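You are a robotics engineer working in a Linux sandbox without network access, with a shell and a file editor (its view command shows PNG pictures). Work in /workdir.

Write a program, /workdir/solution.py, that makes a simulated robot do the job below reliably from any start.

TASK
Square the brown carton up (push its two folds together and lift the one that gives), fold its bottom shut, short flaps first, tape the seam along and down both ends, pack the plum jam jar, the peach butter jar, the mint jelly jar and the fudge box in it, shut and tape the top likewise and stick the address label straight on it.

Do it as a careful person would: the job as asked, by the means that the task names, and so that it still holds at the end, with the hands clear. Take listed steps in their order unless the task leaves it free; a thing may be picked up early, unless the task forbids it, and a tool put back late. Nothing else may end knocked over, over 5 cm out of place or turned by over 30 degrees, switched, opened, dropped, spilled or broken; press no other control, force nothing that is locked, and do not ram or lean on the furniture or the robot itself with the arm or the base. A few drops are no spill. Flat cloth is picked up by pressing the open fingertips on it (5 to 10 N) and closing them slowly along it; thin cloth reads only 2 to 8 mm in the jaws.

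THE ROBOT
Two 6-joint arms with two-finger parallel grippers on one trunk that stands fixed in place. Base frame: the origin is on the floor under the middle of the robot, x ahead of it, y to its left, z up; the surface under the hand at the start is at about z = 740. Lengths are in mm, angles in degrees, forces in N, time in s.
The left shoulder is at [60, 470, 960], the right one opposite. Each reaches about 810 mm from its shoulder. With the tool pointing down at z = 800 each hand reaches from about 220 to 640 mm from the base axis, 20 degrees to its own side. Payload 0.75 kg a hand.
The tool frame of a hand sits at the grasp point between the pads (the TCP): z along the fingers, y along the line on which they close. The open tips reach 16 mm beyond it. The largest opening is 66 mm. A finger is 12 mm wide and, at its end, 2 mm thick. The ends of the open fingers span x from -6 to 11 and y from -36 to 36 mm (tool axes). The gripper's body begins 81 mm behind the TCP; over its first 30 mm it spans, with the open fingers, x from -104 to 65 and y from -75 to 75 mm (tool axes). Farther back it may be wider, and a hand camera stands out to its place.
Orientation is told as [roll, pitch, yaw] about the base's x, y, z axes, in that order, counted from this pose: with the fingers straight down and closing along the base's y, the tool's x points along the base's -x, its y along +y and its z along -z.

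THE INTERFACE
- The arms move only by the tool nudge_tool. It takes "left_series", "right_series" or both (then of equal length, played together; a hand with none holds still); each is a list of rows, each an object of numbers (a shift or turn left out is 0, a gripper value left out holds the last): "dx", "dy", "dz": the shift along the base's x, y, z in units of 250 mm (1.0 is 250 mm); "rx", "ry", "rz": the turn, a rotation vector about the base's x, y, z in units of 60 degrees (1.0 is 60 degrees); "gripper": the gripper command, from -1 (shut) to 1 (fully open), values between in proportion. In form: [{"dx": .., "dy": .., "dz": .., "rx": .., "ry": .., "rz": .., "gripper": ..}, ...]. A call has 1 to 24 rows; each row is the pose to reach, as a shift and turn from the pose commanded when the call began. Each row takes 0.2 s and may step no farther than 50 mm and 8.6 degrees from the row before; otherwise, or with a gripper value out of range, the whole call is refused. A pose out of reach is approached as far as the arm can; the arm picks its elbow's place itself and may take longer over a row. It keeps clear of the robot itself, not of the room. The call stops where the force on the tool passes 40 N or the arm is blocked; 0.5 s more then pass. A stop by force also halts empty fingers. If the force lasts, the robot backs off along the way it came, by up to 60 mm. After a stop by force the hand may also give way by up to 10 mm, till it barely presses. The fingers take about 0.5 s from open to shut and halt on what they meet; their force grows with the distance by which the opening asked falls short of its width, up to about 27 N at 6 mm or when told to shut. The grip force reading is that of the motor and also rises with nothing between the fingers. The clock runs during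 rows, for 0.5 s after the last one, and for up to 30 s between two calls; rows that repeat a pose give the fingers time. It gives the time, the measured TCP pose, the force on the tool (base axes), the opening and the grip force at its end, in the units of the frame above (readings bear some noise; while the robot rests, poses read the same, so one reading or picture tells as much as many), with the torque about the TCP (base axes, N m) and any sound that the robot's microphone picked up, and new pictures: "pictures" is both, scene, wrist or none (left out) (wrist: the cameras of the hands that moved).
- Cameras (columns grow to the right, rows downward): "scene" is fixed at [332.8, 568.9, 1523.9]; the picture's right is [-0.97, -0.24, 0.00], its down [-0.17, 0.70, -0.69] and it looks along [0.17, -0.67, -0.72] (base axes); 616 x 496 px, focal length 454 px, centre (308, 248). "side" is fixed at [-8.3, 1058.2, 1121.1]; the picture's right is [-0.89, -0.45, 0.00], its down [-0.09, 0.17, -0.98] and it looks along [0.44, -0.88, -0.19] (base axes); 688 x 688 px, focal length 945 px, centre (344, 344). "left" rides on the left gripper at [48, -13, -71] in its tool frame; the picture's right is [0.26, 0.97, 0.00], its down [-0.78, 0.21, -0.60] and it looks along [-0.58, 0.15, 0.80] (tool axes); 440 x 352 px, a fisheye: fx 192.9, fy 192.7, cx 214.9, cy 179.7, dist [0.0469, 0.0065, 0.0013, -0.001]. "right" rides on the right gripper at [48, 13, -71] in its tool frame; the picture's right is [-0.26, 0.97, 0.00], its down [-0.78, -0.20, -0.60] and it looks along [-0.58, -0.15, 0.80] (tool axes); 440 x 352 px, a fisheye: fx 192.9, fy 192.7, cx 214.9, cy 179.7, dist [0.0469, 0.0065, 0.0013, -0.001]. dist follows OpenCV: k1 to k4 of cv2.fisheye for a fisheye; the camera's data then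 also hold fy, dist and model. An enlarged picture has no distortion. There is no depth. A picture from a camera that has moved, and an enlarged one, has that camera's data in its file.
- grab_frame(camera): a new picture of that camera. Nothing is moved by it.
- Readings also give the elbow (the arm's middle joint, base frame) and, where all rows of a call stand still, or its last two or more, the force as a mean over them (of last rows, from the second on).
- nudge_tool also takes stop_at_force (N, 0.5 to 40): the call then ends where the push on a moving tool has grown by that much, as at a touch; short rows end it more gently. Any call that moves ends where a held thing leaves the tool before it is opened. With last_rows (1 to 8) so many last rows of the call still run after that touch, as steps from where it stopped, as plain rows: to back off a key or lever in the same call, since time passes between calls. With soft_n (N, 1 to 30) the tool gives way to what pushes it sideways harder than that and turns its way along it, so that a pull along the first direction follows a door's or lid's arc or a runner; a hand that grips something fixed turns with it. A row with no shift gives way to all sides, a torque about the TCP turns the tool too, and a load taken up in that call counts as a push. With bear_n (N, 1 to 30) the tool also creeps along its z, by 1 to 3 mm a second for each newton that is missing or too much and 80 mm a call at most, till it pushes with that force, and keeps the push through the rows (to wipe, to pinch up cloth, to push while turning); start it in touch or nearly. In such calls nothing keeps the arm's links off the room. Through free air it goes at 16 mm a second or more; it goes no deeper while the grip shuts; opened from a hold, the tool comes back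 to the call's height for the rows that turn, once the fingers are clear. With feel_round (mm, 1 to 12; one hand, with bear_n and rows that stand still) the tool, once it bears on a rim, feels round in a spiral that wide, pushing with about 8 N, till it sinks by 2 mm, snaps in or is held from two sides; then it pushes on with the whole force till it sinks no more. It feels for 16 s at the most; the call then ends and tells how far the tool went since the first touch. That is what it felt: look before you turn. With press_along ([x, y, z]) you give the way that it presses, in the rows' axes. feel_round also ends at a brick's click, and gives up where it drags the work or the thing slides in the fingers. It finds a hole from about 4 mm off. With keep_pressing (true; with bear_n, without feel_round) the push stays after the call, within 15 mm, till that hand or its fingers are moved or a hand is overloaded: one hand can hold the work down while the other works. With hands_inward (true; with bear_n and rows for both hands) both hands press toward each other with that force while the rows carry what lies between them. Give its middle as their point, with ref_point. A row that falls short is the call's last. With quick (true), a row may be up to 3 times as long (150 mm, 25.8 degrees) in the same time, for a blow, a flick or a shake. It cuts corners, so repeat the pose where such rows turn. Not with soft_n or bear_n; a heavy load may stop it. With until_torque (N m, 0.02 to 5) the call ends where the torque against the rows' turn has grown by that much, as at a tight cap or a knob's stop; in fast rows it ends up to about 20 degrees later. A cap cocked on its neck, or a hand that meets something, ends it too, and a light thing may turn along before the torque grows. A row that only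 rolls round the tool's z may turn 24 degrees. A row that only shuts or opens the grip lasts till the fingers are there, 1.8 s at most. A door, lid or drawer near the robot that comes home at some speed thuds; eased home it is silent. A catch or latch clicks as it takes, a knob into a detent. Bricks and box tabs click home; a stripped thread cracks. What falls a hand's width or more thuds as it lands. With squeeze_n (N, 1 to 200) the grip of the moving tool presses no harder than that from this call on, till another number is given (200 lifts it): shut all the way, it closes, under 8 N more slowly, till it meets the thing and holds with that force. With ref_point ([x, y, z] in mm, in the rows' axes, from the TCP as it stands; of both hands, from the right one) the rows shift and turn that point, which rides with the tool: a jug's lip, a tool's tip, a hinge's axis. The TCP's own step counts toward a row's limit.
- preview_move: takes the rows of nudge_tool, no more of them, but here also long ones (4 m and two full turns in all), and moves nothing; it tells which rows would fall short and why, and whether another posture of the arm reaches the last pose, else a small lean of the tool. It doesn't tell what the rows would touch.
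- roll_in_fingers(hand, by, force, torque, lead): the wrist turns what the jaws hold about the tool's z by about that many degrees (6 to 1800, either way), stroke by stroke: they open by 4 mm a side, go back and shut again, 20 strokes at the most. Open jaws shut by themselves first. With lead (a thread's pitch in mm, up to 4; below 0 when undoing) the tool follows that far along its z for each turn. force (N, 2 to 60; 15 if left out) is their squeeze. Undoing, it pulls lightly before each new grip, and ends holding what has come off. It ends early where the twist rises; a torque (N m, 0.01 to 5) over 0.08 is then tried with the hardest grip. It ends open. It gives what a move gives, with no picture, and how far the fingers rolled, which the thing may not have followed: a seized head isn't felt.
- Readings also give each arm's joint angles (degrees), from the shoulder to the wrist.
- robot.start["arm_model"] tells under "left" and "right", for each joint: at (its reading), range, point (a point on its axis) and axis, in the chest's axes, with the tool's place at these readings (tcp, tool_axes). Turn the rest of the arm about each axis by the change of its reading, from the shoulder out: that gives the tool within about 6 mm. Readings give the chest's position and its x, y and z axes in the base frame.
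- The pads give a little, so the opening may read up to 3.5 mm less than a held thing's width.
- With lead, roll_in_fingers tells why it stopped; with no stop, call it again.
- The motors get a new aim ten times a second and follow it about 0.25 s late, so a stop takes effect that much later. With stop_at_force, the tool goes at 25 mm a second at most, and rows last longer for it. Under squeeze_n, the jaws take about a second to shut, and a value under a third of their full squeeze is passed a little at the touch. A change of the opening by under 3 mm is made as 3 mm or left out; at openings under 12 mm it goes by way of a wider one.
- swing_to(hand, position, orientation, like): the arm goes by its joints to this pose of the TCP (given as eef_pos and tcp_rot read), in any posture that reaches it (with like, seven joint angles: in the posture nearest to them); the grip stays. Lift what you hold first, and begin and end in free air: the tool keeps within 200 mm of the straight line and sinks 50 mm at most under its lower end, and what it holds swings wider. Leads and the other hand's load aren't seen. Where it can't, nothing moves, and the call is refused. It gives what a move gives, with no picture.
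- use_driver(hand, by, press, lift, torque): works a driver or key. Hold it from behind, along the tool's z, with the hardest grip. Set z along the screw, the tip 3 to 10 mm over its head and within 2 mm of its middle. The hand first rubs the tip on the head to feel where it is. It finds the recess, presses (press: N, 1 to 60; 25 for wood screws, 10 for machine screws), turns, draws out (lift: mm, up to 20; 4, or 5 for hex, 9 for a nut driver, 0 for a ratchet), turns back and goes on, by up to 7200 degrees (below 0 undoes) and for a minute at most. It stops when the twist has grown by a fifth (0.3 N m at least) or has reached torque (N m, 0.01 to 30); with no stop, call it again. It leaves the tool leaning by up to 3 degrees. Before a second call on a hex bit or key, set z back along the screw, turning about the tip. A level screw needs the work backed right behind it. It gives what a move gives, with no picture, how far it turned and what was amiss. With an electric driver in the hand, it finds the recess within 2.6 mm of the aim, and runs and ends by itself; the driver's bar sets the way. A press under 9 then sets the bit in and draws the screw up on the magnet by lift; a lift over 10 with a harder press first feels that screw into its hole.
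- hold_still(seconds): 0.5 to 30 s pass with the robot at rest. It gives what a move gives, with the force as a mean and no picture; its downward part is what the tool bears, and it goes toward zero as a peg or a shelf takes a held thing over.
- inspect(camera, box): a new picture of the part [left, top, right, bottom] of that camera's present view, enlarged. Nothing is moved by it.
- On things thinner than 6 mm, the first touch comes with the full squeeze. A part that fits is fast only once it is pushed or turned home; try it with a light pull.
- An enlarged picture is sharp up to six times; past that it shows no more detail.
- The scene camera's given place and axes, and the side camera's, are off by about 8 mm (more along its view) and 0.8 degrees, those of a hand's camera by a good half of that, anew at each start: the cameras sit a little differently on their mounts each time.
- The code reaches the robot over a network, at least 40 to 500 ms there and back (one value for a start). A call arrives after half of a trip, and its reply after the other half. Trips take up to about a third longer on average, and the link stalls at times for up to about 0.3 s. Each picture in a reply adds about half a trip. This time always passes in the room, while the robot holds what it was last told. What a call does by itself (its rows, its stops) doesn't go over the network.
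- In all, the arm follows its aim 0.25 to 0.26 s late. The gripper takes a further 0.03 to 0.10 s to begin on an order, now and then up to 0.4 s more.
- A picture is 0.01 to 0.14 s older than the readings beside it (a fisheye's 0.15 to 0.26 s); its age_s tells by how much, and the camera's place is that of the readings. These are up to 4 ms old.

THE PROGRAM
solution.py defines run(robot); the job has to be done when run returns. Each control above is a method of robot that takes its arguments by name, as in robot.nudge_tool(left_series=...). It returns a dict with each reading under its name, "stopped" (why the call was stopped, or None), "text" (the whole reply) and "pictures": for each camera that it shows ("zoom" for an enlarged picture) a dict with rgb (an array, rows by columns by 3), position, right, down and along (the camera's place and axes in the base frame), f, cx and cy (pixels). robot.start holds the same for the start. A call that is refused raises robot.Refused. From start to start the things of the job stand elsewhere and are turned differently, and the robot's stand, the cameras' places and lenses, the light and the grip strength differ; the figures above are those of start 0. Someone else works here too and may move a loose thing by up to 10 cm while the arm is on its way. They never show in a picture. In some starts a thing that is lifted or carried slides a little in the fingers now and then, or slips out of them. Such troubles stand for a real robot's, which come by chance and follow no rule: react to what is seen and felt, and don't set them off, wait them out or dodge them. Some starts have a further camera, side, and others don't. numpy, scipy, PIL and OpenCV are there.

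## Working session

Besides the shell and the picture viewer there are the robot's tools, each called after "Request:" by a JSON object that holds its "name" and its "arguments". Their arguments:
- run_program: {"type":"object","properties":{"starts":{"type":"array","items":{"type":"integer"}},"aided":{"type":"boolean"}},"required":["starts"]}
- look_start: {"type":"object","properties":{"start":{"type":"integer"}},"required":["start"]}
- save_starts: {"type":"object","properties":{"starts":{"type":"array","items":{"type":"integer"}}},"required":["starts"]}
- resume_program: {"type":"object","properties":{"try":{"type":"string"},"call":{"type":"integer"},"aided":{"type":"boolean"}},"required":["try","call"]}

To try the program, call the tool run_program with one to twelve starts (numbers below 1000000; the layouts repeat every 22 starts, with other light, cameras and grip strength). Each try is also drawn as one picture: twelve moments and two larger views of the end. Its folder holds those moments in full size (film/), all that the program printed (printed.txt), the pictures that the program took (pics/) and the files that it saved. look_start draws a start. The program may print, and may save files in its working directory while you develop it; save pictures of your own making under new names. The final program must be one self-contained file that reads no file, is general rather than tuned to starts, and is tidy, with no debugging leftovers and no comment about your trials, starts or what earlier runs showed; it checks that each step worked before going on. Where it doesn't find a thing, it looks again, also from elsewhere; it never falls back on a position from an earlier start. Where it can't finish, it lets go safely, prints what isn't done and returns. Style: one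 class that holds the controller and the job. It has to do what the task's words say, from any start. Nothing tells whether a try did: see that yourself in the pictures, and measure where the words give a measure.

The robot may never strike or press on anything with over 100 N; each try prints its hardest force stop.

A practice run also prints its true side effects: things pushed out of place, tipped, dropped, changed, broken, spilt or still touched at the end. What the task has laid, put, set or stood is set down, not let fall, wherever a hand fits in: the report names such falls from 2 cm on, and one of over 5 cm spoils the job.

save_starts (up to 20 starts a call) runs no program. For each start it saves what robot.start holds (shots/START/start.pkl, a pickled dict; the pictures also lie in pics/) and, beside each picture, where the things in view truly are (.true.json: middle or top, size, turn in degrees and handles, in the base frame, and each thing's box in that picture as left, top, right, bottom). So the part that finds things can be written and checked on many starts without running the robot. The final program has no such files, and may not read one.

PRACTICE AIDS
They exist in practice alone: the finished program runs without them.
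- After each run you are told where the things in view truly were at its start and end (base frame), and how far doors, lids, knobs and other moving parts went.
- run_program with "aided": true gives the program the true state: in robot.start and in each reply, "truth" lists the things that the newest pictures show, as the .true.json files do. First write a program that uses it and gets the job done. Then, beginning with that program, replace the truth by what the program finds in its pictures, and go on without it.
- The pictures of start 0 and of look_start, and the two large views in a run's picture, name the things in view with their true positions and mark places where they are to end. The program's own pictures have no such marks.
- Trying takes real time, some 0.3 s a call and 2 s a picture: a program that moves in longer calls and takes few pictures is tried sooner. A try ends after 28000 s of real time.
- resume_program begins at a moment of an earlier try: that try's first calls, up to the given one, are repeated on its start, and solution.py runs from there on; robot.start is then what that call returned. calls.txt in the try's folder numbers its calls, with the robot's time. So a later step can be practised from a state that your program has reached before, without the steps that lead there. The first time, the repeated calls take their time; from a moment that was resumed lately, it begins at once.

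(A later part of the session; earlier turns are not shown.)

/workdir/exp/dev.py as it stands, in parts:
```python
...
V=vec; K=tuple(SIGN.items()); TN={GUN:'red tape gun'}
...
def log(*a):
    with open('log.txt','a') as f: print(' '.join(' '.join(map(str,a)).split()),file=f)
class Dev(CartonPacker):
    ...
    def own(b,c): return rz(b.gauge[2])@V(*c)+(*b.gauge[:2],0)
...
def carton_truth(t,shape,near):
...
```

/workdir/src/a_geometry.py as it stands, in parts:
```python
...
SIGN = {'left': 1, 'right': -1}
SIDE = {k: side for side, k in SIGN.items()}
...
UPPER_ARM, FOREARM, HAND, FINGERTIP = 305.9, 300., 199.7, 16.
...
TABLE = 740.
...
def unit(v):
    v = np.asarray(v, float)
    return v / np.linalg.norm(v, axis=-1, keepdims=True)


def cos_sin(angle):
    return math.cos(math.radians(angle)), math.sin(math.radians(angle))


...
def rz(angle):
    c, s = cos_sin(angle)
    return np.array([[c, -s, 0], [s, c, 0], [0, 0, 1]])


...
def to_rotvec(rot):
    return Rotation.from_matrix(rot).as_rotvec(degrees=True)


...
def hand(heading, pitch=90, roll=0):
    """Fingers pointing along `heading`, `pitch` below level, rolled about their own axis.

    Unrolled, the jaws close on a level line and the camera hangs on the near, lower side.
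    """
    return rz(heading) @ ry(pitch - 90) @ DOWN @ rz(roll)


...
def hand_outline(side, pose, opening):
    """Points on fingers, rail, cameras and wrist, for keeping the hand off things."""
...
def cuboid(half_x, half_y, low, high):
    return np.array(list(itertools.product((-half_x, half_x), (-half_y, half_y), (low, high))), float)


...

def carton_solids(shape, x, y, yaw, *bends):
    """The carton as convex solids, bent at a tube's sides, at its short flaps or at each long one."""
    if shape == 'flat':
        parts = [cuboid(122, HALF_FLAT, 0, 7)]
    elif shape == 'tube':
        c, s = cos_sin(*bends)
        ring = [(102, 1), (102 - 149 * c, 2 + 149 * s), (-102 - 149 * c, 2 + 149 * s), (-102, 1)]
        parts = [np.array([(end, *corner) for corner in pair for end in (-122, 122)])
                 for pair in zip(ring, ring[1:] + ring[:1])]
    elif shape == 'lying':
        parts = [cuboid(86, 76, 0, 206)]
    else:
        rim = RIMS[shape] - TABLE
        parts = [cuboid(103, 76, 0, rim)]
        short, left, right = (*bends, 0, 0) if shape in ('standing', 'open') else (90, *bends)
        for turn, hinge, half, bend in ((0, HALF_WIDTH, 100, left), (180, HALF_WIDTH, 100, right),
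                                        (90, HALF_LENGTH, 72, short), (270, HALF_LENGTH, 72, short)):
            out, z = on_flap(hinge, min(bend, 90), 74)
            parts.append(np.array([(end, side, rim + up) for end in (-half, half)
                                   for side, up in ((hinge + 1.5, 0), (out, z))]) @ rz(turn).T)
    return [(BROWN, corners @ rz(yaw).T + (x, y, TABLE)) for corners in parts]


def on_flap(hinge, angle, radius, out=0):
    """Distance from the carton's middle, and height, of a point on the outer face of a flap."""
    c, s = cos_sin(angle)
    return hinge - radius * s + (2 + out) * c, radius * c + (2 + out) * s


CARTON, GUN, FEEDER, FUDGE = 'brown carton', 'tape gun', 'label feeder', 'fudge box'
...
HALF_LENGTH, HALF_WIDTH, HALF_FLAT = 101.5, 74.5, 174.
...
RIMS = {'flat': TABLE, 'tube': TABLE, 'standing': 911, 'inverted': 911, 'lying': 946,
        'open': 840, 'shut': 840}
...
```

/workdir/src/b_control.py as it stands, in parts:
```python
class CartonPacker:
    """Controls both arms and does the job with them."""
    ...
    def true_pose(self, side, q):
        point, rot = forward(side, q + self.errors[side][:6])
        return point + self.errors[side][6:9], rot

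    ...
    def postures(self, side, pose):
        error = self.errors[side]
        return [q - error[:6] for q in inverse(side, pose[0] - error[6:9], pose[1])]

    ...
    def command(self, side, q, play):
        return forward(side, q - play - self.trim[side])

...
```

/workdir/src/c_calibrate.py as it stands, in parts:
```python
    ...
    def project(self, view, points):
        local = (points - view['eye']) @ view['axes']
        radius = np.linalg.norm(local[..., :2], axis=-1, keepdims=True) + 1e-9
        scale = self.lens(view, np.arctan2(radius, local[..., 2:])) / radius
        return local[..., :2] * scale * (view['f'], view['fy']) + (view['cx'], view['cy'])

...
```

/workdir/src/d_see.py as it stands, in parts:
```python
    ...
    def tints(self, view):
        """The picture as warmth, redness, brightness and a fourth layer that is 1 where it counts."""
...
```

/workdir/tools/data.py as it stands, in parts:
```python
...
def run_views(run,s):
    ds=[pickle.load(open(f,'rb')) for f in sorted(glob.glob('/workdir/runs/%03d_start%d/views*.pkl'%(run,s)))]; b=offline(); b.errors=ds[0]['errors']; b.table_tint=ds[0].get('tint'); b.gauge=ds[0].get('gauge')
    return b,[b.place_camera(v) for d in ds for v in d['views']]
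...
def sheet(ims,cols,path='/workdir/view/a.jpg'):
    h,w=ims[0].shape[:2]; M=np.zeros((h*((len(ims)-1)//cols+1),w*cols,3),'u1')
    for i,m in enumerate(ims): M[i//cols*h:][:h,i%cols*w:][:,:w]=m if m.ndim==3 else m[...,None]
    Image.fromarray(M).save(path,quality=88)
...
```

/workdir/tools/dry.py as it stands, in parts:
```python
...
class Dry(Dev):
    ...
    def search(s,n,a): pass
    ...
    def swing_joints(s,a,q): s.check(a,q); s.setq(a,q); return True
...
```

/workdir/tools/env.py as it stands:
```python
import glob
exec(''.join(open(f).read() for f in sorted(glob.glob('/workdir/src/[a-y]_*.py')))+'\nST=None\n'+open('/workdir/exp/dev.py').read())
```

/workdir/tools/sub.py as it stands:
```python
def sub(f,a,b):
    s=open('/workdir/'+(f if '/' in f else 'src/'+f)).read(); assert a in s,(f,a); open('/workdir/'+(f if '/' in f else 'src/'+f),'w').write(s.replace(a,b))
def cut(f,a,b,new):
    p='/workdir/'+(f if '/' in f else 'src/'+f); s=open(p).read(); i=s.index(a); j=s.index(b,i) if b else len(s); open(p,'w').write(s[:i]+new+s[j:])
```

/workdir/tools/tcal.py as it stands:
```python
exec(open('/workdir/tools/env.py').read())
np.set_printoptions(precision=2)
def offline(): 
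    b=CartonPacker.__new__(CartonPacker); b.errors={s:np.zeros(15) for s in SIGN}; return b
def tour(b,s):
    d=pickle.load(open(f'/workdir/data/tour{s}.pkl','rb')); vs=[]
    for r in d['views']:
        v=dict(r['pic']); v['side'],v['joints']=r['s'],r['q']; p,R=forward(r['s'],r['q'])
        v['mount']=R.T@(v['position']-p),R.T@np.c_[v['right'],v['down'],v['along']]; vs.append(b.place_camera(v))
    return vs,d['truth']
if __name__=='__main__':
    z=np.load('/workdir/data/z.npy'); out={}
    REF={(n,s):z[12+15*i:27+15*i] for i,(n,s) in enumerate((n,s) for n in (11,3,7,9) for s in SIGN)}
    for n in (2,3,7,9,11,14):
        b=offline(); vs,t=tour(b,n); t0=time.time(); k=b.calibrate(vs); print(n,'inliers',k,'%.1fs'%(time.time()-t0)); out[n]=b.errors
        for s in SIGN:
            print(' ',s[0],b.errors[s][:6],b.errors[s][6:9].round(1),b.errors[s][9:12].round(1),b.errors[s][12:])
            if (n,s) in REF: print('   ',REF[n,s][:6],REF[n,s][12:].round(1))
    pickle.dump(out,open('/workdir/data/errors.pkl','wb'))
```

View /workdir/view/a.jpg

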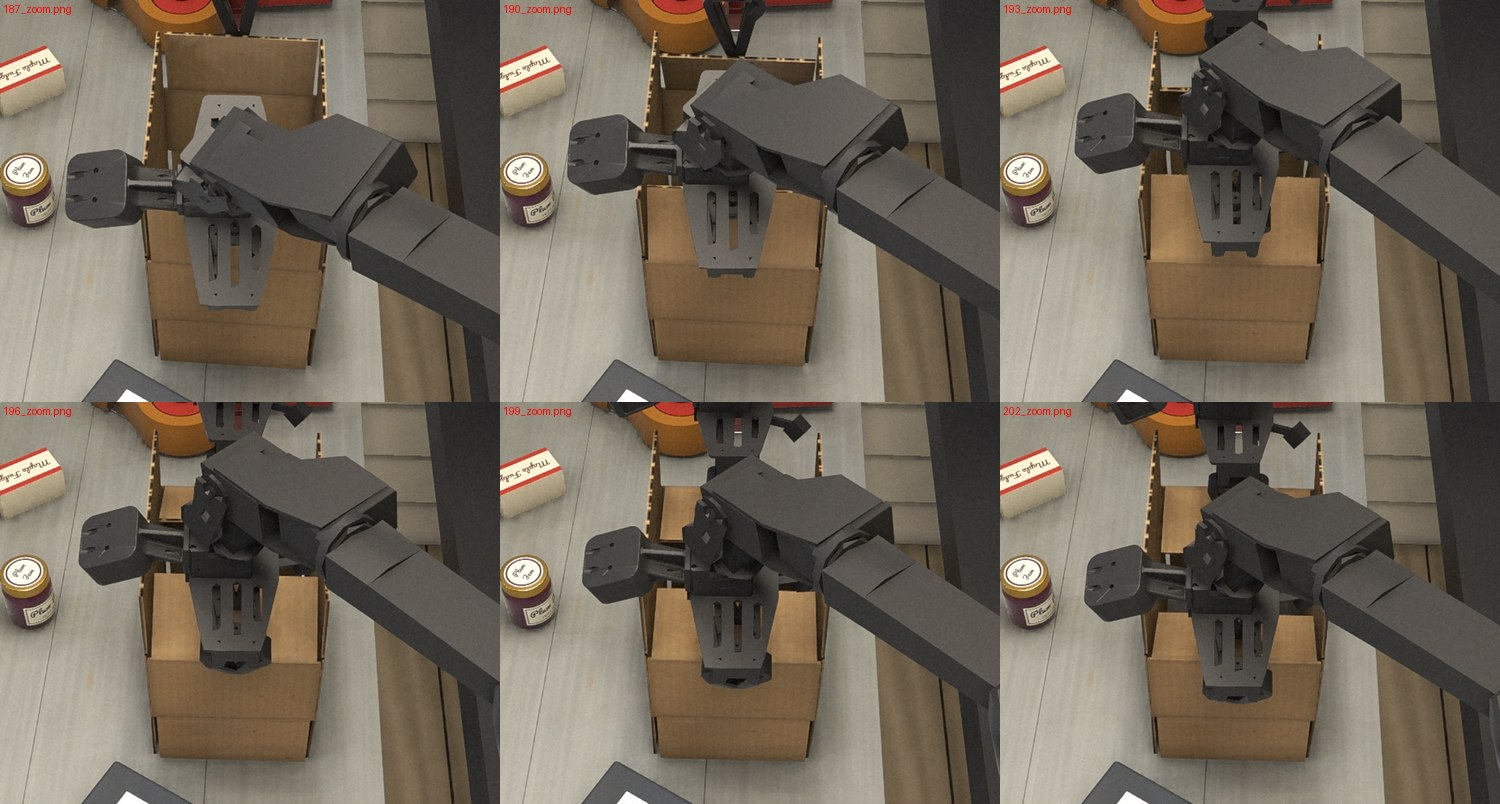

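```bash
cd /workdir
cat > exp/e41.py <<'E'
def run(robot):
    b=Dev(robot); out=[]; shown=0
    for side in ('left',):
      for hd,pitch,roll in ((-62,15,-90),(-62,30,-90),(0,17,0),(0,62,0),(0,90,0),(-30,15,-90)):
        rot=hand(hd,pitch,roll)
        for y in (100,200,300,380,450,520):
            row=[]
            for x in (140,170,200,230,260):
                top=V(x,y,1080)+rot[:,2]*HAND
                if x==140:
                    try: b.swing_joints(side,b.postures(side,(V(260,y,1080)+rot[:,2]*HAND,rot))[0])
                    except robot.Refused as e: log('refused',hd,pitch,y); break
                p0,r0=b.command(side,b.aim[side],b.play[side])
                zs=list(range(1080,799,-15)); rv=to_rotvec(rot@r0.T)/60
                rows=[dict(zip(('dx','dy','dz','rx','ry','rz'),np.r_[(top+Z*(z-1080)-p0)/250,rv].tolist())) for z in zs]
                r=robot.preview_move(**{side+'_series':rows}); t=r['text']
                m=re.search(r'rows? (\d+)',t)
                if m and shown<4: log(t[:700],list(r)); shown+=1
                row.append('%d%s'%(zs[int(m.group(1))-1],'B' if 'body' in t else 'J' if 'joint' in t else '?') if m else '-')
                out.append((hd,pitch,roll,x,y,t))
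            log(hd,pitch,roll,'y',y,*row)
    pickle.dump(out,open('probe.pkl','wb'))
E
./mk exp/e41.py x x
```

```text
(no output)
```

Request:
{"name": "run_program", "arguments": {"starts": [14]}}

```text
start 14: the program ran to its end; ended at 81 s after 216 calls; force stops 0; side effects: none; picture: runs/083_start14/film.png
truly, at the start (base frame, mm): brown carton middle [386.0, 21.0, 742.0], turned 20.0 degrees; plum jam jar middle [642.0, 171.0, 773.0], turned -117.0 degrees; brown carton inside top [400.0, -19.0, 816.0], turned 20.0 degrees; peach butter jar middle [588.0, 284.0, 773.0], turned 141.0 degrees; mint jelly jar middle [664.0, -423.0, 773.0], turned -89.0 degrees; fudge box middle [474.0, -163.0, 760.0], turned 59.0 degrees; address label middle [354.0, 247.0, 815.0], turned -72.0 degrees; brown carton left bottom flap middle [387.0, -65.0, 748.0], turned to 0.0 degrees (shut 90.0, open 0.0); brown carton left wall middle [360.0, 11.0, 748.0], turned to 2.0 degrees (shut 90.0, open 0.0); brown carton front bottom flap middle [415.0, -59.0, 742.0], turned to 0.0 degrees (shut 90.0, open 0.0); brown carton left top flap middle [332.0, 88.0, 748.0], turned to 0.0 degrees (shut 90.0, open 0.0); brown carton front top flap middle [357.0, 101.0, 742.0], turned to 0.0 degrees (shut 90.0, open 0.0); red tape gun middle [439.0, -313.0, 769.0], turned 6.0 degrees; brown carton back bottom flap middle [551.0, -10.0, 751.0], turned to 0.0 degrees (shut 90.0, open 0.0); brown carton back wall middle [522.0, 70.0, 751.0], turned to 178.0 degrees (shut 90.0, open 0.0)
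truly, at the end (base frame, mm): brown carton middle [386.0, 21.0, 742.0], turned 20.0 degrees; plum jam jar middle [642.0, 171.0, 773.0], turned -117.0 degrees; brown carton inside top [400.0, -19.0, 816.0], turned 20.0 degrees; peach butter jar middle [588.0, 284.0, 773.0], turned 141.0 degrees; mint jelly jar middle [664.0, -423.0, 773.0], turned -89.0 degrees; fudge box middle [474.0, -163.0, 760.0], turned 59.0 degrees; address label middle [354.0, 247.0, 815.0], turned -72.0 degrees; label feeder middle [379.0, 255.0, 777.0], turned -72.0 degrees; brown carton left bottom flap middle [387.0, -65.0, 748.0], turned to 0.0 degrees (shut 90.0, open 0.0); brown carton left wall middle [360.0, 11.0, 748.0], turned to 2.0 degrees (shut 90.0, open 0.0); brown carton front bottom flap middle [415.0, -59.0, 742.0], turned to 0.0 degrees (shut 90.0, open 0.0); brown carton left top flap middle [332.0, 88.0, 748.0], turned to 0.0 degrees (shut 90.0, open 0.0); brown carton back top flap middle [493.0, 150.0, 751.0], turned to 0.0 degrees (shut 90.0, open 0.0); brown carton right top flap middle [521.0, 155.0, 744.0], turned to -0.0 degrees (shut 90.0, open 0.0); brown carton front top flap middle [357.0, 101.0, 742.0], turned to 0.0 degrees (shut 90.0, open 0.0); red tape gun middle [439.0, -313.0, 769.0], turned 6.0 degrees
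truly, parts that move: brown carton left bottom flap turns from 90 (shut) to 0 (open) degrees: 0 at the start, 0 to 0 on the way, 0 at the end; brown carton left wall turns from 90 (shut) to 0 (open) degrees: 2 at the start, 2 to 2 on the way, 2 at the end; brown carton front bottom flap turns from 90 (shut) to 0 (open) degrees: 0 at the start, 0 to 0 on the way, 0 at the end; brown carton left top flap turns from 90 (shut) to 0 (open) degrees: 0 at the start, 0 to 0 on the way, 0 at the end; brown carton front top flap turns from 90 (shut) to 0 (open) degrees: 0 at the start, 0 to 0 on the way, 0 at the end; brown carton back bottom flap turns from 90 (shut) to 0 (open) degrees: 0 at the start, 0 to 0 on the way, 0 at the end; brown carton back wall turns from 90 (shut) to 0 (open) degrees: 178 at the start, 178 to 178 on the way, 178 at the end; brown carton back top flap turns from 90 (shut) to 0 (open) degrees: 0 at the start, 0 to 0 on the way, 0 at the end
```

```bash
cd /workdir; cut -c1-800 runs/083_start14/log.txt
```

```text
left hand would fall short: row 1, 2, 3, 4, 5, 6, 7, 8, 9, 10, 11, 12, 13, 14, 15, 16, 17, 18, 19 (row 1: joint 4 at its end (1 is at the shoulder); short by 111.0 mm and 1.0 degrees; no clear posture reaches the last pose from here) ['stopped', 'text', 'left hand would fall short', 'pictures']
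left hand would fall short: row 1, 2, 3, 4, 5, 6, 7, 8, 9, 10, 11, 12, 13, 14, 15, 16, 17, 18, 19 (row 1: joint 4 at its end (1 is at the shoulder); short by 80.0 mm and 1.0 degrees; no clear posture reaches the last pose from here; it does with the tool turned by [-2.0, 3.0, -14.0] degrees about the base axes) ['stopped', 'text', 'left hand would fall short', 'pictures']
left hand would fall short: row 1, 2, 3, 4, 5, 6, 7, 8, 9, 10, 11, 12, 13, 14, 15, 16, 17, 18, 19 (row 1: joint 4 at its end (1 is at the shoulder); short by 51.0 mm and 1.0 degrees; no clear posture reaches the last pose from here; it does with the tool turned by [-11.0, -2.0, -10.0] degrees about the base axes) ['stopped', 'text', 'left hand would fall short', 'pictures']
left hand would fall short: row 1, 2, 3, 4, 5, 6, 7, 8, 9, 10, 11, 12, 13, 14, 15, 16, 17, 18, 19 (row 1: joint 4 at its end (1 is at the shoulder); short by 21.0 mm and 1.0 degrees; another posture of the arm reaches the last pose) ['stopped', 'text', 'left hand would fall short', 'pictures']
-62 15 -90 y 100 1080J 1080J 1080J 1080J 900J
-62 15 -90 y 200 1080J 1080J 1080J - -
-62 15 -90 y 300 1080J 870B 840B - -
-62 15 -90 y 380 930B 870B 840B - -
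-62 15 -90 y 450 945B 915B 840B - -
-62 15 -90 y 520 975B 930B 840B - -
-62 30 -90 y 100 1080? 1080? 1080? 1080? -
-62 30 -90 y 200 1080J 1080J 1035J - -
-62 30 -90 y 300 1080J 885B 840B - -
-62 30 -90 y 380 960B 885B 840B - -
-62 30 -90 y 450 975B 930B 840B - -
-62 30 -90 y 520 1005B 945B 840B - -
0 17 0 y 100 870B 855B 825B - -
0 17 0 y 200 870B 855B - - -
0 17 0 y 300 900J 900J 885J 870J 840J
0 17 0 y 380 945J 930J 930J 915J 900J
0 17 0 y 450 960J 960J 975J 960J 960J
0 17 0 y 520 960J 945J 945J 930J 930J
0 62 0 y 100 960B 960B 840B - -
0 62 0 y 200 960B 960B 840B - -
0 62 0 y 300 960B 960B 870J 840J 810J
0 62 0 y 380 960B 960B 915J 900J 870J
0 62 0 y 450 1035B 1005B 990? 990? 990?
0 62 0 y 520 1050B 1005B 930J 915J 885J
0 90 0 y 100 1050B 1035B 990B 960B -
0 90 0 y 200 1050B 1035B 990B 960B -
0 90 0 y 300 1050B 1035B 990B 960B -
0 90 0 y 380 1080B 1065B 990B 960B -
0 90 0 y 450 1080B 1080B 1035B 990B -
0 90 0 y 520 1080B 1080B 1035B 990B -
-30 15 -90 y 100 870B 855B 825B - -
-30 15 -90 y 200 870B 855B 840B - -
-30 15 -90 y 300 870B 855B 840B - -
-30 15 -90 y 380 1080J 1080J 1080J 945J -
-30 15 -90 y 450 945B 915B 825B - -
-30 15 -90 y 520 945B 915B 825B - -
```

```bash
cd /workdir; grep -H "out of reach\|! blocked\|! limit\|! far\|singular" runs/08[01]_start*/log.txt | sed 's/runs\///; s/\/log.txt//; s/hand out of reach, approached as far as the arm can//' | grep -v "start18.*far" | cut -c1-130 | awk '{k=$1 $2 $3; if(!(k in s)){s[k]=1; print}}'; grep -h "left the tool" runs/08[01]_start*/log.txt | cut -d: -f1 | sort | uniq -c; cat tools/dry.py
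```

```text
080_start13:! blocked ['right']
080_start13:! limit right [ 30.7 12.8 104.7 -174.4 -62.1 4.3]
080_start13:! blocked ['left']
080_start5:! blocked ['right']
081_start10:! back_off:1686 ["left : row 1 (row 1: the arm can't take that pose from this"]
081_start10:! limit right [ 14.2 20.2 84.3 -2.5 102.9 176.1]
081_start10:! put_in:1256 ['right : row 1 (row 1: joint 6 at its end (1 is at the shoul']
081_start10:! settle:435 ['right : row 3 (row 3: joint 6 at its end (1 is at the shoul']
081_start10:! blocked ['right']
081_start10:! put_in:1259 ['right : row 1 (row 1: joint 6 at its end (1 is at the shoul']
081_start10:! put_in:1261 ['right : row 2 (row 2: joint 6 at its end (1 is at the shoul']
081_start10:! lower:453 ['right : row 3 (row 3: joint 6 at its end (1 is at the shoul']
081_start11:! back_off:1686 ["left : row 1 (row 1: the arm can't take that pose from this"]
081_start14:! blocked ['left']
081_start14:! take_label:1618 ["left : row 2 (row 2: the arm would meet the robot's body; s"]
081_start14:! settle:435 ["left : row 1 (row 1: the arm would meet the robot's body; s"]
081_start15:! blocked ['right']
081_start18:! blocked ['left']
081_start18:! limit right [ 73.2 22.4 148.4 -103.3 71.1 174.6]
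081_start6:! settle:435 ["left : row 1 (row 1: the arm would meet the robot's body; s"]
081_start6:! blocked ['left']
081_start6:FAILED Unfinished('the plum jam jar is out of reach') ['pack:1274', 'pick:1179', 'choose_grasp:1140']
     20 ! crease_short_flaps
# kinematic dry run of the whole job on a layout: ideal robot, ideal world
import sys,os; sys.path.insert(0,'/workdir/tools')
exec(open('/workdir/tools/env.py').read()); from summ import truth
os.chdir('/tmp')
class Dry(Dev):
    def is_bare(s,spot): return True
    def search(s,n,a): pass
    def balance_colours(s,v): pass
    def find_all(s,views):
        for n in ITEMS+(GUN,FEEDER,LABEL): x=s.truth[TN.get(n,n)]; s.things[n]=V(*x['centre']),x['yaw']
        s.things[CARTON]=carton_truth(s.truth,'flat',0); return True
    def opening(s,a): return 19
    def __init__(s,n):
        s.truth={}; s.fresh={}; s.saved=[]; s.cams={}
        for m in range(n%22,40,22): s.truth.update(truth(m))
        s.truth.setdefault('red tape gun',dict(centre=[439,s.truth[CARTON]['centre'][1]-345,769],yaw=6))
        if FEEDER not in s.truth: s.truth[FEEDER]=dict(centre=[420,s.truth[CARTON]['centre'][1]+298,777],yaw=-90)
        f=s.truth[FEEDER]; s.truth[LABEL]=dict(centre=V(*f['centre'][:2],815)+rz(f['yaw']+90)@V(-26,0,0),yaw=f['yaw'])
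        s.reply={'stopped':None,'text':'','time':0}
        for a in SIGN: s.reply.update({a+'_joint angles':np.insert(TOUR[-1],2,0),a+'_opening':50,a+'_contact_force':[0]*3,a+'_wrist_torque':[0]*3})
        r=s.reply; CartonPacker.__init__(s,type('R',(),dict(start=r))()); s.notes=[]; s.nflat=0
    def where(s): return [f.name for f in traceback.extract_stack() if f.name not in('go','move','both','shift','grip','swing','swing_joints','where','check','roll','settle','lower','press_on_top','roll_on_wall')][-1]
    def check(s,a,q,extra=''):
        w=[]
        if joint_room(q)<2: w.append('limit%d'%np.argmin(np.minimum(q-JOINT_LOW,JOINT_HIGH-q)))
        if abs(q[4])<8: w.append('singular')
        if shoulder_load(q,s.payload[a])>13: w.append('load')
        p,R=forward(a,q); wr=p-R[:,2]*HAND
        if np.linalg.norm(wr-SHOULDER[a])>602: w.append('far')
        o=hand_outline(a,(p,R),30)
        if ((o[:,0]<190)&(o[:,2]<845)).any(): w.append('platform')
        if np.linalg.norm((wr-SHOULDER[a])[:2])<150 and s.where()!='survey': w.append('base')
        for n in (GUN,FEEDER)+ITEMS:
            if n in s.things and not (n==GUN and (s.payload[a]>.3 or 'gun' in s.where())) and not (n in ITEMS and s.where() in('pick','put_in','set_aside','let_go','come_to','turn_box','rise')) and not (n==FEEDER and s.where()=='take_label'):
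                c=s.clearance(o,[m for m in s.things if m!=n])
                if c<0: w.append('hit '+n[:5]+' L%d'%[f.lineno for f in traceback.extract_stack() if f.name==s.where()][-1])
        for x in w:
            x='%s/%s:%s'%(s.where(),a[0],x)
            if x not in s.notes: s.notes.append(x)
    def setq(s,a,q): s.aim[a]=q; s.reply[a+'_joint angles']=np.insert(q,2,0)
    def move(s,speed=150.,turn=35.,hold=0,options=None,**paths):
        rows=CartonPacker.plan_rows(s,paths,max(speed,100),35)
        for r in rows:
            for a in paths: s.check(a,r[a][0]); s.setq(a,r[a][0])
        return True
    def swing_joints(s,a,q): s.check(a,q); s.setq(a,q); return True
    def go(s,a,*w,**k):
        if traceback.extract_stack()[-2].name=='swing': s.notes.append('via:'+s.where()[:9])
        return s.move(**{a:w},**k)
    def look(s,a): pass
    def calibrate(s,v): return 999
    def tips(s,a):
        s.nt=getattr(s,'nt',0)+1; return V(0,SIGN[a]*(175 if s.nt<3 else 170),0)
    def span(s): return 155 if s.shape!='flat' else CartonPacker.span(s)
    def holds(s,a,n): return True
    def still_there(s,n,a): return True
    def measure_gun(s): s.gun_grip=V(40,0,-3),ry(0)@RG
    def trace(s,*t):
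        if 0: s.notes.append(' '.join(str(x)[:24] for x in t))
        if t[0]=='picked' and t[3]: s.notes.append('awkward '+t[1][:4])
        if t[0]=='turned' and s.where()=='trace' and s.shape in('open','flat') : s.notes.append('turnbox')
    def give(s,a): return 15
    def laid(s): s.nl=getattr(s,'nl',0)+3; return s.nl
    def tape_seam(s): Dev.tape_seam(s); return True
    def tape_report(s,l): pass
    def find_carton(s,shape,*more,sides=SIGN):
        s.watch(sides,0); s.shape=shape; c,a=s.things[CARTON]; lo,hi=s.gap()
        if shape=='flat':
            s.nflat+=1
            if s.nflat>1: c,a=s.next_stop(a)
        s.bends=(90*(s.shape!='standing'),90)
        if shape=='tube': s.bends=(74,)
        if shape not in('flat','tube'): c=V(*c[:2],840 if shape in('open','shut') else 911)
        s.things[CARTON]=c,a; return c,a
for n in map(int,sys.argv[1:] or range(22)):
    b=Dry(n)
    try:
        for _,f in b.steps(): f()
    except Unfinished as e: b.notes.append(repr(e))
    print(n,'gap %d'%(b.gap()[1]-b.gap()[0]),'; '.join(b.notes))
```

```bash
cd /workdir; for s in 10 11; do ./lg 81 $s | grep -B7 -A4 "back_off" | cut -c1-190; echo; done; grep -h "taped" runs/081_start*/log.txt | tr '\n' ';'; for s in 10 11 14; do ./lg 81 $s label | tail -4; done; ./lg 81 11 | grep -c "^picked"
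```

```text
! carton standing [400.5 2.7 911. ] -25.6 [3.] 0.94
err [1.7 3.8] -0.9 tilt 90 bbf=0.2 btf=-0.3 bw=92.7 fbf=1.3 lbf=88.9 ltf=0 lw=87.3 rbf=89.3 rw=87.3
folded right | l e[7 5 -1] F[1 4 1] o2 | r e[1 2 11] F[-1 -4 12] o0
rolled | l e[1 1 -1] F[2 -5 -1] o2 | r e[2 3 11] F[2 2 9] o0
hold | l e[2 -6 20] F[2 0 15] o0 | r e[1 0 1] F[2 5 0] o50
! carton inverted [403.3 9.1 911. ] -24.5 [124. -62.] 0.94
err [-3. 4.2] 0.2 tilt 90 bbf=84.7 bw=90 fbf=90.3 ftf=1.7 lbf=90.1 ltf=0 lw=90 rbf=90.1 rw=90
! back_off:1686 ["left hand out of reach, approached as far as the arm can: row 1 (row 1: the arm can't take that pose from this"]
! carton inverted [407.9 30.5 911. ] -26.4 [53. 57.] 0.93
err [4.9 0.3] -0.7 tilt 90 bbf=49.3 bw=92.7 fbf=53.2 lbf=88.9 ltf=0 lw=87.3 rbf=89.2 rw=87.3
folded left right | l e[2 -4 16] F[1 -1 11] o0 | r e[1 3 11] F[1 1 10] o0
hold | l e[-1 -7 20] F[1 -1 13] o0 | r e[0 3 -2] F[3 4 0] o50
! carton inverted [408.1 34.2 911. ] -27.2 [141. -79.] 0.95
err [1.7 2.4] -0.4 tilt 90 bbf=84.6 bw=92.7 fbf=90.3 ftf=-0.4 lbf=90 ltf=0 lw=87.3 rbf=90.2 rw=87.3
! back_off:1686 ["left hand out of reach, approached as far as the arm can: row 1 (row 1: the arm can't take that pose from this"]
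! carton inverted [413.9 63.1 911. ] -27.9 [55. 58.] 0.93
err [5.3 -0.4] -1.1 tilt 90 bbf=51.1 btf=2 bw=92.7 fbf=53.3 lbf=89.2 ltf=0 lw=87.3
folded left right | l e[2 -4 16] F[1 -1 10] o0 | r e[2 2 12] F[0 1 7] o0
hold | l e[2 -6 20] F[0 0 15] o0 | r e[0 1 1] F[2 4 1] o50
--
far | l e[0 -3 6] F[1 -1 4] o0 | r e[4 -1 5] F[-3 -5 4] o66
both | l e[2 -1 1] F[2 -4 0] o0 | r e[5 0 4] F[-3 -7 4] o66
folded left | l e[3 -4 16] F[1 0 12] o0 | r e[4 1 2] F[0 -4 4] o66
folded right | l e[3 -3 15] F[0 -1 15] o0 | r e[5 3 10] F[2 2 9] o0
hold | l e[2 -5 19] F[-2 2 14] o0 | r e[3 2 0] F[3 3 -1] o50
! carton shut [408.2 -6.8 840. ] -23.4 [96. -41.] 0.88
err [-4.2 2.2] 0.3 tilt 90 bbf=90 btf=85.3 bw=92.6 fbf=90 ftf=90.3 lbf=89.7 ltf=90 rtf=90 rw=87.4 plum[-56 -46 -60] peac[53 -46 -60] mint[-55 40 -60]
! back_off:1686 ["left hand out of reach, approached as far as the arm can: row 1 (row 1: the arm can't take that pose from this"]
! carton shut [409. -1.5 840. ] -22.0 [57. 57.] 0.87
err [-2.6 -1. ] -0.2 tilt 90 btf=52.5 bw=92.6 ftf=52.6 ltf=88.7 lw=87.4 rtf=88.7 rw=87.4 plum[-57 -46 -60] peac[53 -46 -60] mint[-57 40 -60]
folded left | l e[4 -5 15] F[0 0 12] o0 | r e[-1 0 -4] F[-2 -1 0] o66
folded right | l e[5 -5 15] F[0 0 14] o0 | r e[0 4 10] F[-1 0 10] o0
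hold | l e[3 -6 19] F[-2 3 15] o0 | r e[1 4 0] F[3 3 -1] o50
! carton shut [411.5 3.2 840. ] -22.5 [62. -38.] 0.85
err [-2. 4.2] -0.7 tilt 90 bbf=90 btf=85 bw=92.6 fbf=90 ftf=90.3 lbf=89.7 ltf=90 rtf=90 rw=87.4 plum[-57 -46 -60] peac[53 -46 -60] mint[-56 41 -60]
! back_off:1686 ["left hand out of reach, approached as far as the arm can: row 1 (row 1: the arm can't take that pose from this"]
! carton shut [409.5 7.7 840. ] -19.4 [57. 60.] 0.87
err [-3. 0.2] 0.3 tilt 90 btf=52.6 bw=92.6 ftf=52.7 ltf=88.7 lw=87.4 rtf=88.7 rw=87.4 plum[-57 -46 -60] peac[53 -47 -60] mint[-57 40 -60]
folded left | l e[4 -4 16] F[-1 0 12] o0 | r e[-1 1 -4] F[-1 -1 1] o66
folded right | l e[6 -4 16] F[0 0 14] o0 | r e[-1 2 11] F[1 2 6] o0

! carton standing [394. 0.6 911. ] -26.4 [4.] 0.97
err [1.4 4. ] -1.7 tilt 90 bbf=-0.2 btf=-0.3 bw=92.7 fbf=1.3 lbf=90.6 ltf=0 lw=87.3 rbf=91.1 rw=87.3
folded right | l e[2 1 -1] F[1 5 2] o2 | r e[1 2 12] F[-1 -5 12] o0
rolled | l e[1 -2 0] F[2 -3 0] o2 | r e[1 3 12] F[0 0 12] o0
hold | l e[3 -6 21] F[1 -1 16] o0 | r e[1 2 -2] F[3 4 -1] o50
! carton inverted [395.2 4.9 911. ] -23.8 [86. -40.] 0.95
err [-4.5 2.7] 0.9 tilt 90 bbf=85.3 bw=89.6 fbf=90.6 ftf=1.6 lbf=94 ltf=0 lw=90.4 rbf=94.9 rw=90.4
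! back_off:1686 ["left hand out of reach, approached as far as the arm can: row 1 (row 1: the arm can't take that pose from this"]
! carton inverted [399.1 29.7 911. ] -25.9 [52. 58.] 0.95
err [4.6 -2.6] -0.2 tilt 90 bbf=49.5 bw=92.7 fbf=53.4 lbf=90.5 ltf=0 lw=87.3 rbf=91
folded left right | l e[1 -5 18] F[1 0 12] o0 | r e[2 2 12] F[0 0 10] o0
hold | l e[0 -6 21] F[1 -1 16] o0 | r e[1 0 -1] F[2 4 0] o50

! taped 5 5 8;! taped 5 5 8;! taped 5 4 7;! taped 5 4 7;! taped 6 4 7;! taped 5 4 7;! taped 5 5 8;! taped 5 4 7;! taped 5 4 7;! seen address label 0.51 [-1. 1. 0.] -1.5
err [0.3 0.7] -0
label -70 | l e[1 0 2] F[-1 3 4] o0 | r e[1 0 0] F[-1 0 0] o66
pressed | l e[2 0 4] F[-2 2 -3] o0 | r e[0 4 11] F[-3 -5 11] o50
! searched address label 0.65 [1. 0. 0.] 0.0
err [2.7 1.1] -1
label -80 | l e[0 0 1] F[-4 5 10] o1 | r e[0 1 0] F[0 0 0] o66
pressed | l e[1 0 0] F[1 1 -4] o0 | r e[1 4 13] F[-2 -5 11] o50
! settle:435 ["left hand out of reach, approached as far as the arm can: row 1 (row 1: the arm would meet the robot's body; s"]
! blocked ['left']
label -80 | l e[9 -2 42] F[-3 1 -4] o0 | r e[1 0 -1] F[-1 -1 0] o66
pressed | l e[-9 2 0] F[0 1 -2] o0 | r e[2 3 13] F[-1 -4 12] o50
4
```

```bash
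cd /workdir; cp -r src old/src_run81; cat > /tmp/c1.py <<'E'
# geometry of the carton from truth
exec(open('/workdir/tools/env.py').read()); exec(open('/workdir/tools/data.py').read())
b,vs=run_views(81,11); seen=set()
for v in vs:
    if 'fit' in v and (v['step'],v['shape']) not in seen and v['side']=='right':
        seen.add((v['step'],v['shape'])); t=v['all']; (c,a),bd=v['fit']; print(v['step'],v['shape'],c,a)
        for n,x in sorted(t.items()):
            if n.startswith(CARTON) and 'inside' not in n: print('   ',n[13:],(rz(-a)@(b.own(x['centre'])-c*(1,1,0))).round(),x.get('now'),x.get('size'),x.get('tilt'),x.get('yaw'))
E
python3 /tmp/c1.py | cut -c1-120
```

```text
open flat [399.68   3.3  740.  ] 11.373715923391714Traceback (most recent call last):
  File "/tmp/c1.py", line 8, in <module>
    if n.startswith(CARTON) and 'inside' not in n: print('   ',n[13:],(rz(-a)@(b.own(x['centre'])-c*(1,1,0))).round(),x.get('now'),x.get('size'),x.get('tilt'),x.get('yaw'))
                                                                               ^^^^^
AttributeError: 'CartonPacker' object has no attribute 'own'
```

```bash
cd /workdir; sed -i 's/b.own(/Dev.own(b,/; s/in seen and v/in seen and v["shape"] in ("flat","standing","open","lying","shut") and v["step"]!="top" and v/' /tmp/c1.py; python3 /tmp/c1.py | cut -c1-120; grep -n "def offline" -A8 tools/tcal.py
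```

```text
open flat [399.68   3.3  740.  ] 11.373715923391714
     [  1.  72. 742.] None [200.0, 96.0, 4.0] 0 -79.0
    back wall [ -0. -73. 751.] 178.0 None None None
    left bottom flap [-80. 101. 748.] 0.0 None None None
    left top flap [ 83. 100. 748.] 0.0 None None None
    left wall [  1. 100. 748.] 2.0 None None None
    right bottom flap [-82. -99. 744.] -0.0 None None None
    right top flap [  81. -101.  744.] -0.0 None None None
    right wall [  -0. -100.  744.] 2.0 None None None
bottom standing [390.33  -1.89 911.  ] -89.86268925008547
     [  0. -72. 861.] None [200.0, 96.0, 4.0] 90 -91.0
    back bottom flap [  2.  77. 947.] 0.0 None None None
    front bottom flap [  0. -71. 947.] 1.3 None None None
    left bottom flap [-101.    4.  943.] 0.4 None None None
    left wall [-101.    4.  861.] 89.9 None None None
    right bottom flap [102.   2. 943.] 0.8 None None None
    right top flap [102.   2. 780.] -0.0 None None None
    right wall [102.   2. 861.] 89.9 None None None
flip lying [402.49  -9.68 946.  ] -18.112134888413976
     [-42. -69. 844.] None [200.0, 96.0, 4.0] 93 68.0
    back bottom flap [-84.  46. 845.] 90.0 None None None
    back top flap [ 52.  74. 843.] 0.5 None None None
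    back wall [-33.  80. 843.] 92.7 None None None
    front top flap [ 43. -75. 844.] -1.4 None None None
    right bottom flap [-82.  13. 908.] 90.0 None None None
    right top flap [ 44.   5. 945.] -0.0 None None None
    right wall [-37.  10. 945.] 87.3 None None None
pack open [402.96  -4.92 840.  ] -21.211982091261277
     [  2. -72. 790.] None [200.0, 96.0, 4.0] 90 157.0
    back top flap [ -0.  76. 875.] 0.5 None None None
    back wall [ -1.  77. 790.] 92.6 None None None
    front top flap [  3. -73. 875.] -1.3 None None None
    left top flap [103.   1. 871.] 0.4 None None None
    left wall [103.   1. 790.] 87.4 None None None
    right top flap [-101.    4.  871.] -0.0 None None None
    right wall [-101.    4.  790.] 87.4 None None None
3:def offline(): 
4-    b=CartonPacker.__new__(CartonPacker); b.errors={s:np.zeros(15) for s in SIGN}; return b
5-def tour(b,s):
6-    d=pickle.load(open(f'/workdir/data/tour{s}.pkl','rb')); vs=[]
7-    for r in d['views']:
8-        v=dict(r['pic']); v['side'],v['joints']=r['s'],r['q']; p,R=forward(r['s'],r['q'])
9-        v['mount']=R.T@(v['position']-p),R.T@np.c_[v['right'],v['down'],v['along']]; vs.append(b.place_camera(v))
10-    return vs,d['truth']
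11-if __name__=='__main__':
```

```bash
cd /workdir; cat > /tmp/ed1.py <<'E'
exec(open('/workdir/tools/sub.py').read())
cut('a_geometry','def carton_solids(','def on_flap(','''def carton_panels(shape, x, y, yaw, skew=0, *bends):
    """The carton as panels of four corners each: skewed, and bent at the flaps on top."""
    def wall(a, b, low, high):
        return [(*a, low), (*b, low), (*a, high), (*b, high)]

    if shape == 'tube':
        c, s = cos_sin(90 - skew)
        ring = [(102, 1), (102 - 149 * c, 2 + 149 * s), (-102 - 149 * c, 2 + 149 * s), (-102, 1)]
        panels = [[(end, *corner) for end in (-121, 121) for corner in pair]
                  for pair in zip(ring, ring[1:] + ring[:1])]
    elif shape in ('flat', 'lying'):
        corners = cuboid(121, HALF_FLAT, 1, 9) if shape == 'flat' else cuboid(86, 76, 0, 206)
        panels = corners[[(0, 1, 2, 3), (0, 1, 4, 5), (2, 3, 6, 7), (1, 3, 5, 7)]]
    else:
        panels = []
        for turn, bend in zip((0, 180, 90, 270), bends):
            hinge, half, top = (HALF_LENGTH, 76, -4) if turn % 180 else (HALF_WIDTH, 103, 0)
            top += RIMS[shape] - TABLE
            c, s = cos_sin(bend)
            flap = [(end, hinge - r * s + c, top + r * c + s) for r in (0, 73) for end in (3 - half, half - 3)]
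            panels += list([wall((-half, hinge + 1.5), (half, hinge + 1.5), 0, top), flap] @ rz(turn).T)
        panels = panels @ np.array([X, Y + X * cos_sin(skew)[1], Z])
    return panels @ rz(yaw).T + (x, y, TABLE)


''')
E
cat tools/sub.py; cat > /tmp/fit2.py <<'E'
def carton_panels(shape, x, y, yaw, skew=0, *bends):
    """The carton as panels of four corners each: skewed, and bent at the flaps on top."""
    if shape == 'tube':
        c, s = cos_sin(90 - skew)
        ring = [(102, 1), (102 - 149 * c, 2 + 149 * s), (-102 - 149 * c, 2 + 149 * s), (-102, 1)]
        panels = [[(end, *corner) for end in (-121, 121) for corner in pair]
                  for pair in zip(ring, ring[1:] + ring[:1])]
    elif shape == 'flat':
        panels = cuboid(121, HALF_FLAT, 2, 9)[[(0, 2, 4, 6), (1, 3, 5, 7)], ]
    elif shape == 'lying':
        panels = cuboid(86, 76, 0, 206)[[(0, 1, 2, 3), (0, 1, 4, 5), (2, 3, 6, 7), (1, 3, 5, 7), (0, 2, 4, 6)], ]
    else:
        panels = []
        for turn, bend in zip((0, 180, 90, 270), bends):
            hinge, half, top = (HALF_LENGTH, 76, -4) if turn % 180 else (HALF_WIDTH, 103, 0)
            top += RIM[shape] - TABLE
            c, s = cos_sin(bend)
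            wall = [(end, hinge + 1.5, z) for z in (0, top) for end in (-half, half)]
            flap = [(end, hinge - r * s + c, top + r * c + s) for r in (0, 73) for end in (3 - half, half - 3)]
            panels += list([wall, flap] @ rz(turn).T)
        panels = panels @ np.array([X, Y + X * cos_sin(skew)[1], Z])
    return panels @ rz(yaw).T + (x, y, TABLE)
RIM={'inverted':911,'upright':839}
E0,BASE,LAM=.04,.4,.04
def edge_score(self, views, blur):
    """A function that tells how well the visible edges of panels lie on edges in the views."""
    slopes = []
    for view in views:
        smooth = cv2.GaussianBlur(self.tints(view)[..., :3], (0, 0), blur) * blur
        down, right = np.gradient(smooth, axis=(0, 1))
        seen = cv2.erode(self.clear_of_hands(view), np.ones((5, 5)))
        slopes.append(np.dstack([(right * right).sum(2), 2 * (right * down).sum(2), (down * down).sum(2), seen]))
    along = np.linspace(.06, .94, 9)[:, None]

    def score(panels):
        begin, end = panels[:, (0, 0, 3, 3)].reshape(-1, 1, 3), panels[:, (1, 2, 1, 2)].reshape(-1, 1, 3)
        points = begin + (end - begin) * along
        sides = panels[:, 1:3] - panels[:, :1]
        to_panel = np.linalg.inv(np.concatenate([sides, unit(np.cross(sides[:, :1], sides[:, 1:]))], 1))
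        local = (points.reshape(-1, 3) - panels[:, :1]) @ to_panel
        total = 0
        for view, slope in zip(views, slopes):
            eye = (view['eye'] - panels[:, :1]) @ to_panel
            hit = eye + (local - eye) * eye[..., 2:] / (eye - local + 1e-9)[..., 2:]
            hidden = (local[..., 2] * np.sign(eye[..., 2]) < -1) & (np.abs(hit[..., :2] - .5).max(-1) < .495)
            pixels = self.project(view, points).astype(np.float32)
            dx, dy = np.moveaxis(np.gradient(pixels, axis=1), 2, 0)
            xx, xy, yy, seen = np.moveaxis(cv2.remap(slope, pixels, None, cv2.INTER_LINEAR), 2, 0)
            length = np.hypot(dx, dy) + 1e-6
            across = np.sqrt(np.abs(xx * dy * dy - xy * dx * dy + yy * dx * dx)) / length
            total += (seen * length * (across / (across + E0) - BASE)).ravel() @ ~hidden.any(0)
        return total
    return score
def clear_of_hands(self, view):
    mask = self.tints(view)[..., 3].copy()
    side = SIDE[-SIGN[view['side']]]
    other = hand_outline(side, self.true_pose(side, view['other']), 30)
    if ((other - view['eye']) @ view['axes'][:, 2]).min() > 30:
        cv2.fillConvexPoly(mask, cv2.convexHull(self.project(view, other).astype(np.int32)), 0)
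    return mask
CartonPacker.edge_score=edge_score; CartonPacker.clear_of_hands=clear_of_hands
def cases(runs):
    for run,s in runs:
        b,vs=run_views(run,s); last=None; grp=[]
        for v in vs+[{}]:
            if 'fit' in v and grp and v['all'] is grp[0]['all'] or 'fit' in v and grp and v['fit'][0][1]==grp[0]['fit'][0][1]: grp.append(v); continue
            if grp: yield s,b,grp
            grp=[v] if 'fit' in v else []
def truth_of(b,v):
    t=v['all']; shape=v['shape']; (c0,a0),_=v['fit']
    if CARTON not in t: return None
    sh={'standing':'inverted','open':'upright','shut':'upright'}.get(shape,shape)
    c,a=carton_truth(t,shape if shape!='upright' else 'open',a0); c=Dev.own(b,c); a+=b.gauge[2]
    w=[x['now'] if 'back' not in n else 180-x['now'] for n,x in t.items() if n.endswith('wall')]
    if sh=='tube': return sh,V(*c[:2],a,90-w[0])
    if sh in('flat','lying'): return sh,V(*c[:2],a)
    f=rz(-a)@(Dev.own(b,t[CARTON]['centre'])-c); skew=0
    if w:
        skew=(90-w[0])*(1 if sh=='upright' else -1)*SK; c=c-rz(a)@X*f[1]*math.sin(math.radians(skew))
    bends=np.full(4,np.nan)
    for n,x in t.items():
        if n.endswith('bottom flap' if sh=='inverted' else 'top flap'):
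            p=rz(-a)@(Dev.own(b,x['centre'])-c)
            bends[(0 if p[1]>0 else 1) if 'front' in n or 'back' in n else (2 if p[0]<0 else 3)]=x['now']
    return sh,np.r_[c[:2],a,skew,bends]
SK=-1
E
cat > /tmp/t2.py <<'E'
exec(open('/workdir/tools/env.py').read()); exec(open('/workdir/tools/data.py').read()); exec(open('/tmp/fit2.py').read())
ims=[]; seen=set()
for s,b,g in cases([(81,11)]):
    r=truth_of(b,g[0])
    if not r or (g[0]['step'],g[0]['shape'],len(g)) in seen: continue
    seen.add((g[0]['step'],g[0]['shape'],len(g))); sh,x=r; x=np.nan_to_num(x,nan=90); print(sh,x)
    if len(g)==1: continue
    for v in g:
        big=cv2.resize(v['rgb'],None,fx=3,fy=3,interpolation=cv2.INTER_CUBIC); P=carton_panels(sh,*x)
        for c in P:
            for i,j in ((0,1),(0,2),(3,1),(3,2)):
                for p in b.project(v,np.linspace(c[i],c[j],9)): cv2.circle(big,tuple((p*3+1).round().astype(int).tolist()),1,(0,255,0),-1)
        m=(b.project(v,P.reshape(-1,3)).mean(0)*3).astype(int); ims.append(cv2.getRectSubPix(big,(440,480),tuple(map(float,m))))
sheet(ims[2:14],4)
E
python3 /tmp/t2.py
```

```text
def sub(f,a,b):
    s=open('/workdir/'+(f if '/' in f else 'src/'+f)).read(); assert a in s,(f,a); open('/workdir/'+(f if '/' in f else 'src/'+f),'w').write(s.replace(a,b))
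def cut(f,a,b,new):
    p='/workdir/'+(f if '/' in f else 'src/'+f); s=open(p).read(); i=s.index(a); j=s.index(b,i) if b else len(s); open(p,'w').write(s[:i]+new+s[j:])
flat [400.34   3.4   11.27]
tube [436.72 -21.75   0.27  15.7 ]
inverted [393.12  -3.38 -90.73   0.1    0.     1.3    0.4    0.8 ]
inverted [394.3   -3.91 -24.73   2.7   -0.2    1.3   90.6   91.1 ]
inverted [397.63   0.81 -24.73  -0.4   85.3   90.6   94.    94.9 ]
inverted [399.27  32.5  -25.73   2.7   49.5   53.4   90.5   91.  ]
lying [402.01  -6.45 -21.81]
upright [404.63  -3.   -22.73  -2.6    0.5   -1.3   -0.     0.4 ]
upright [402.42  -6.57 -21.73  -2.6    0.4   -1.3   -1.5    0.4 ]
upright [402.3   -6.52 -21.73  -2.7   85.5   90.3   90.    90.  ]
upright [402.3   -6.52 -21.73  -2.7   89.9   90.2   89.9   89.9 ]
```

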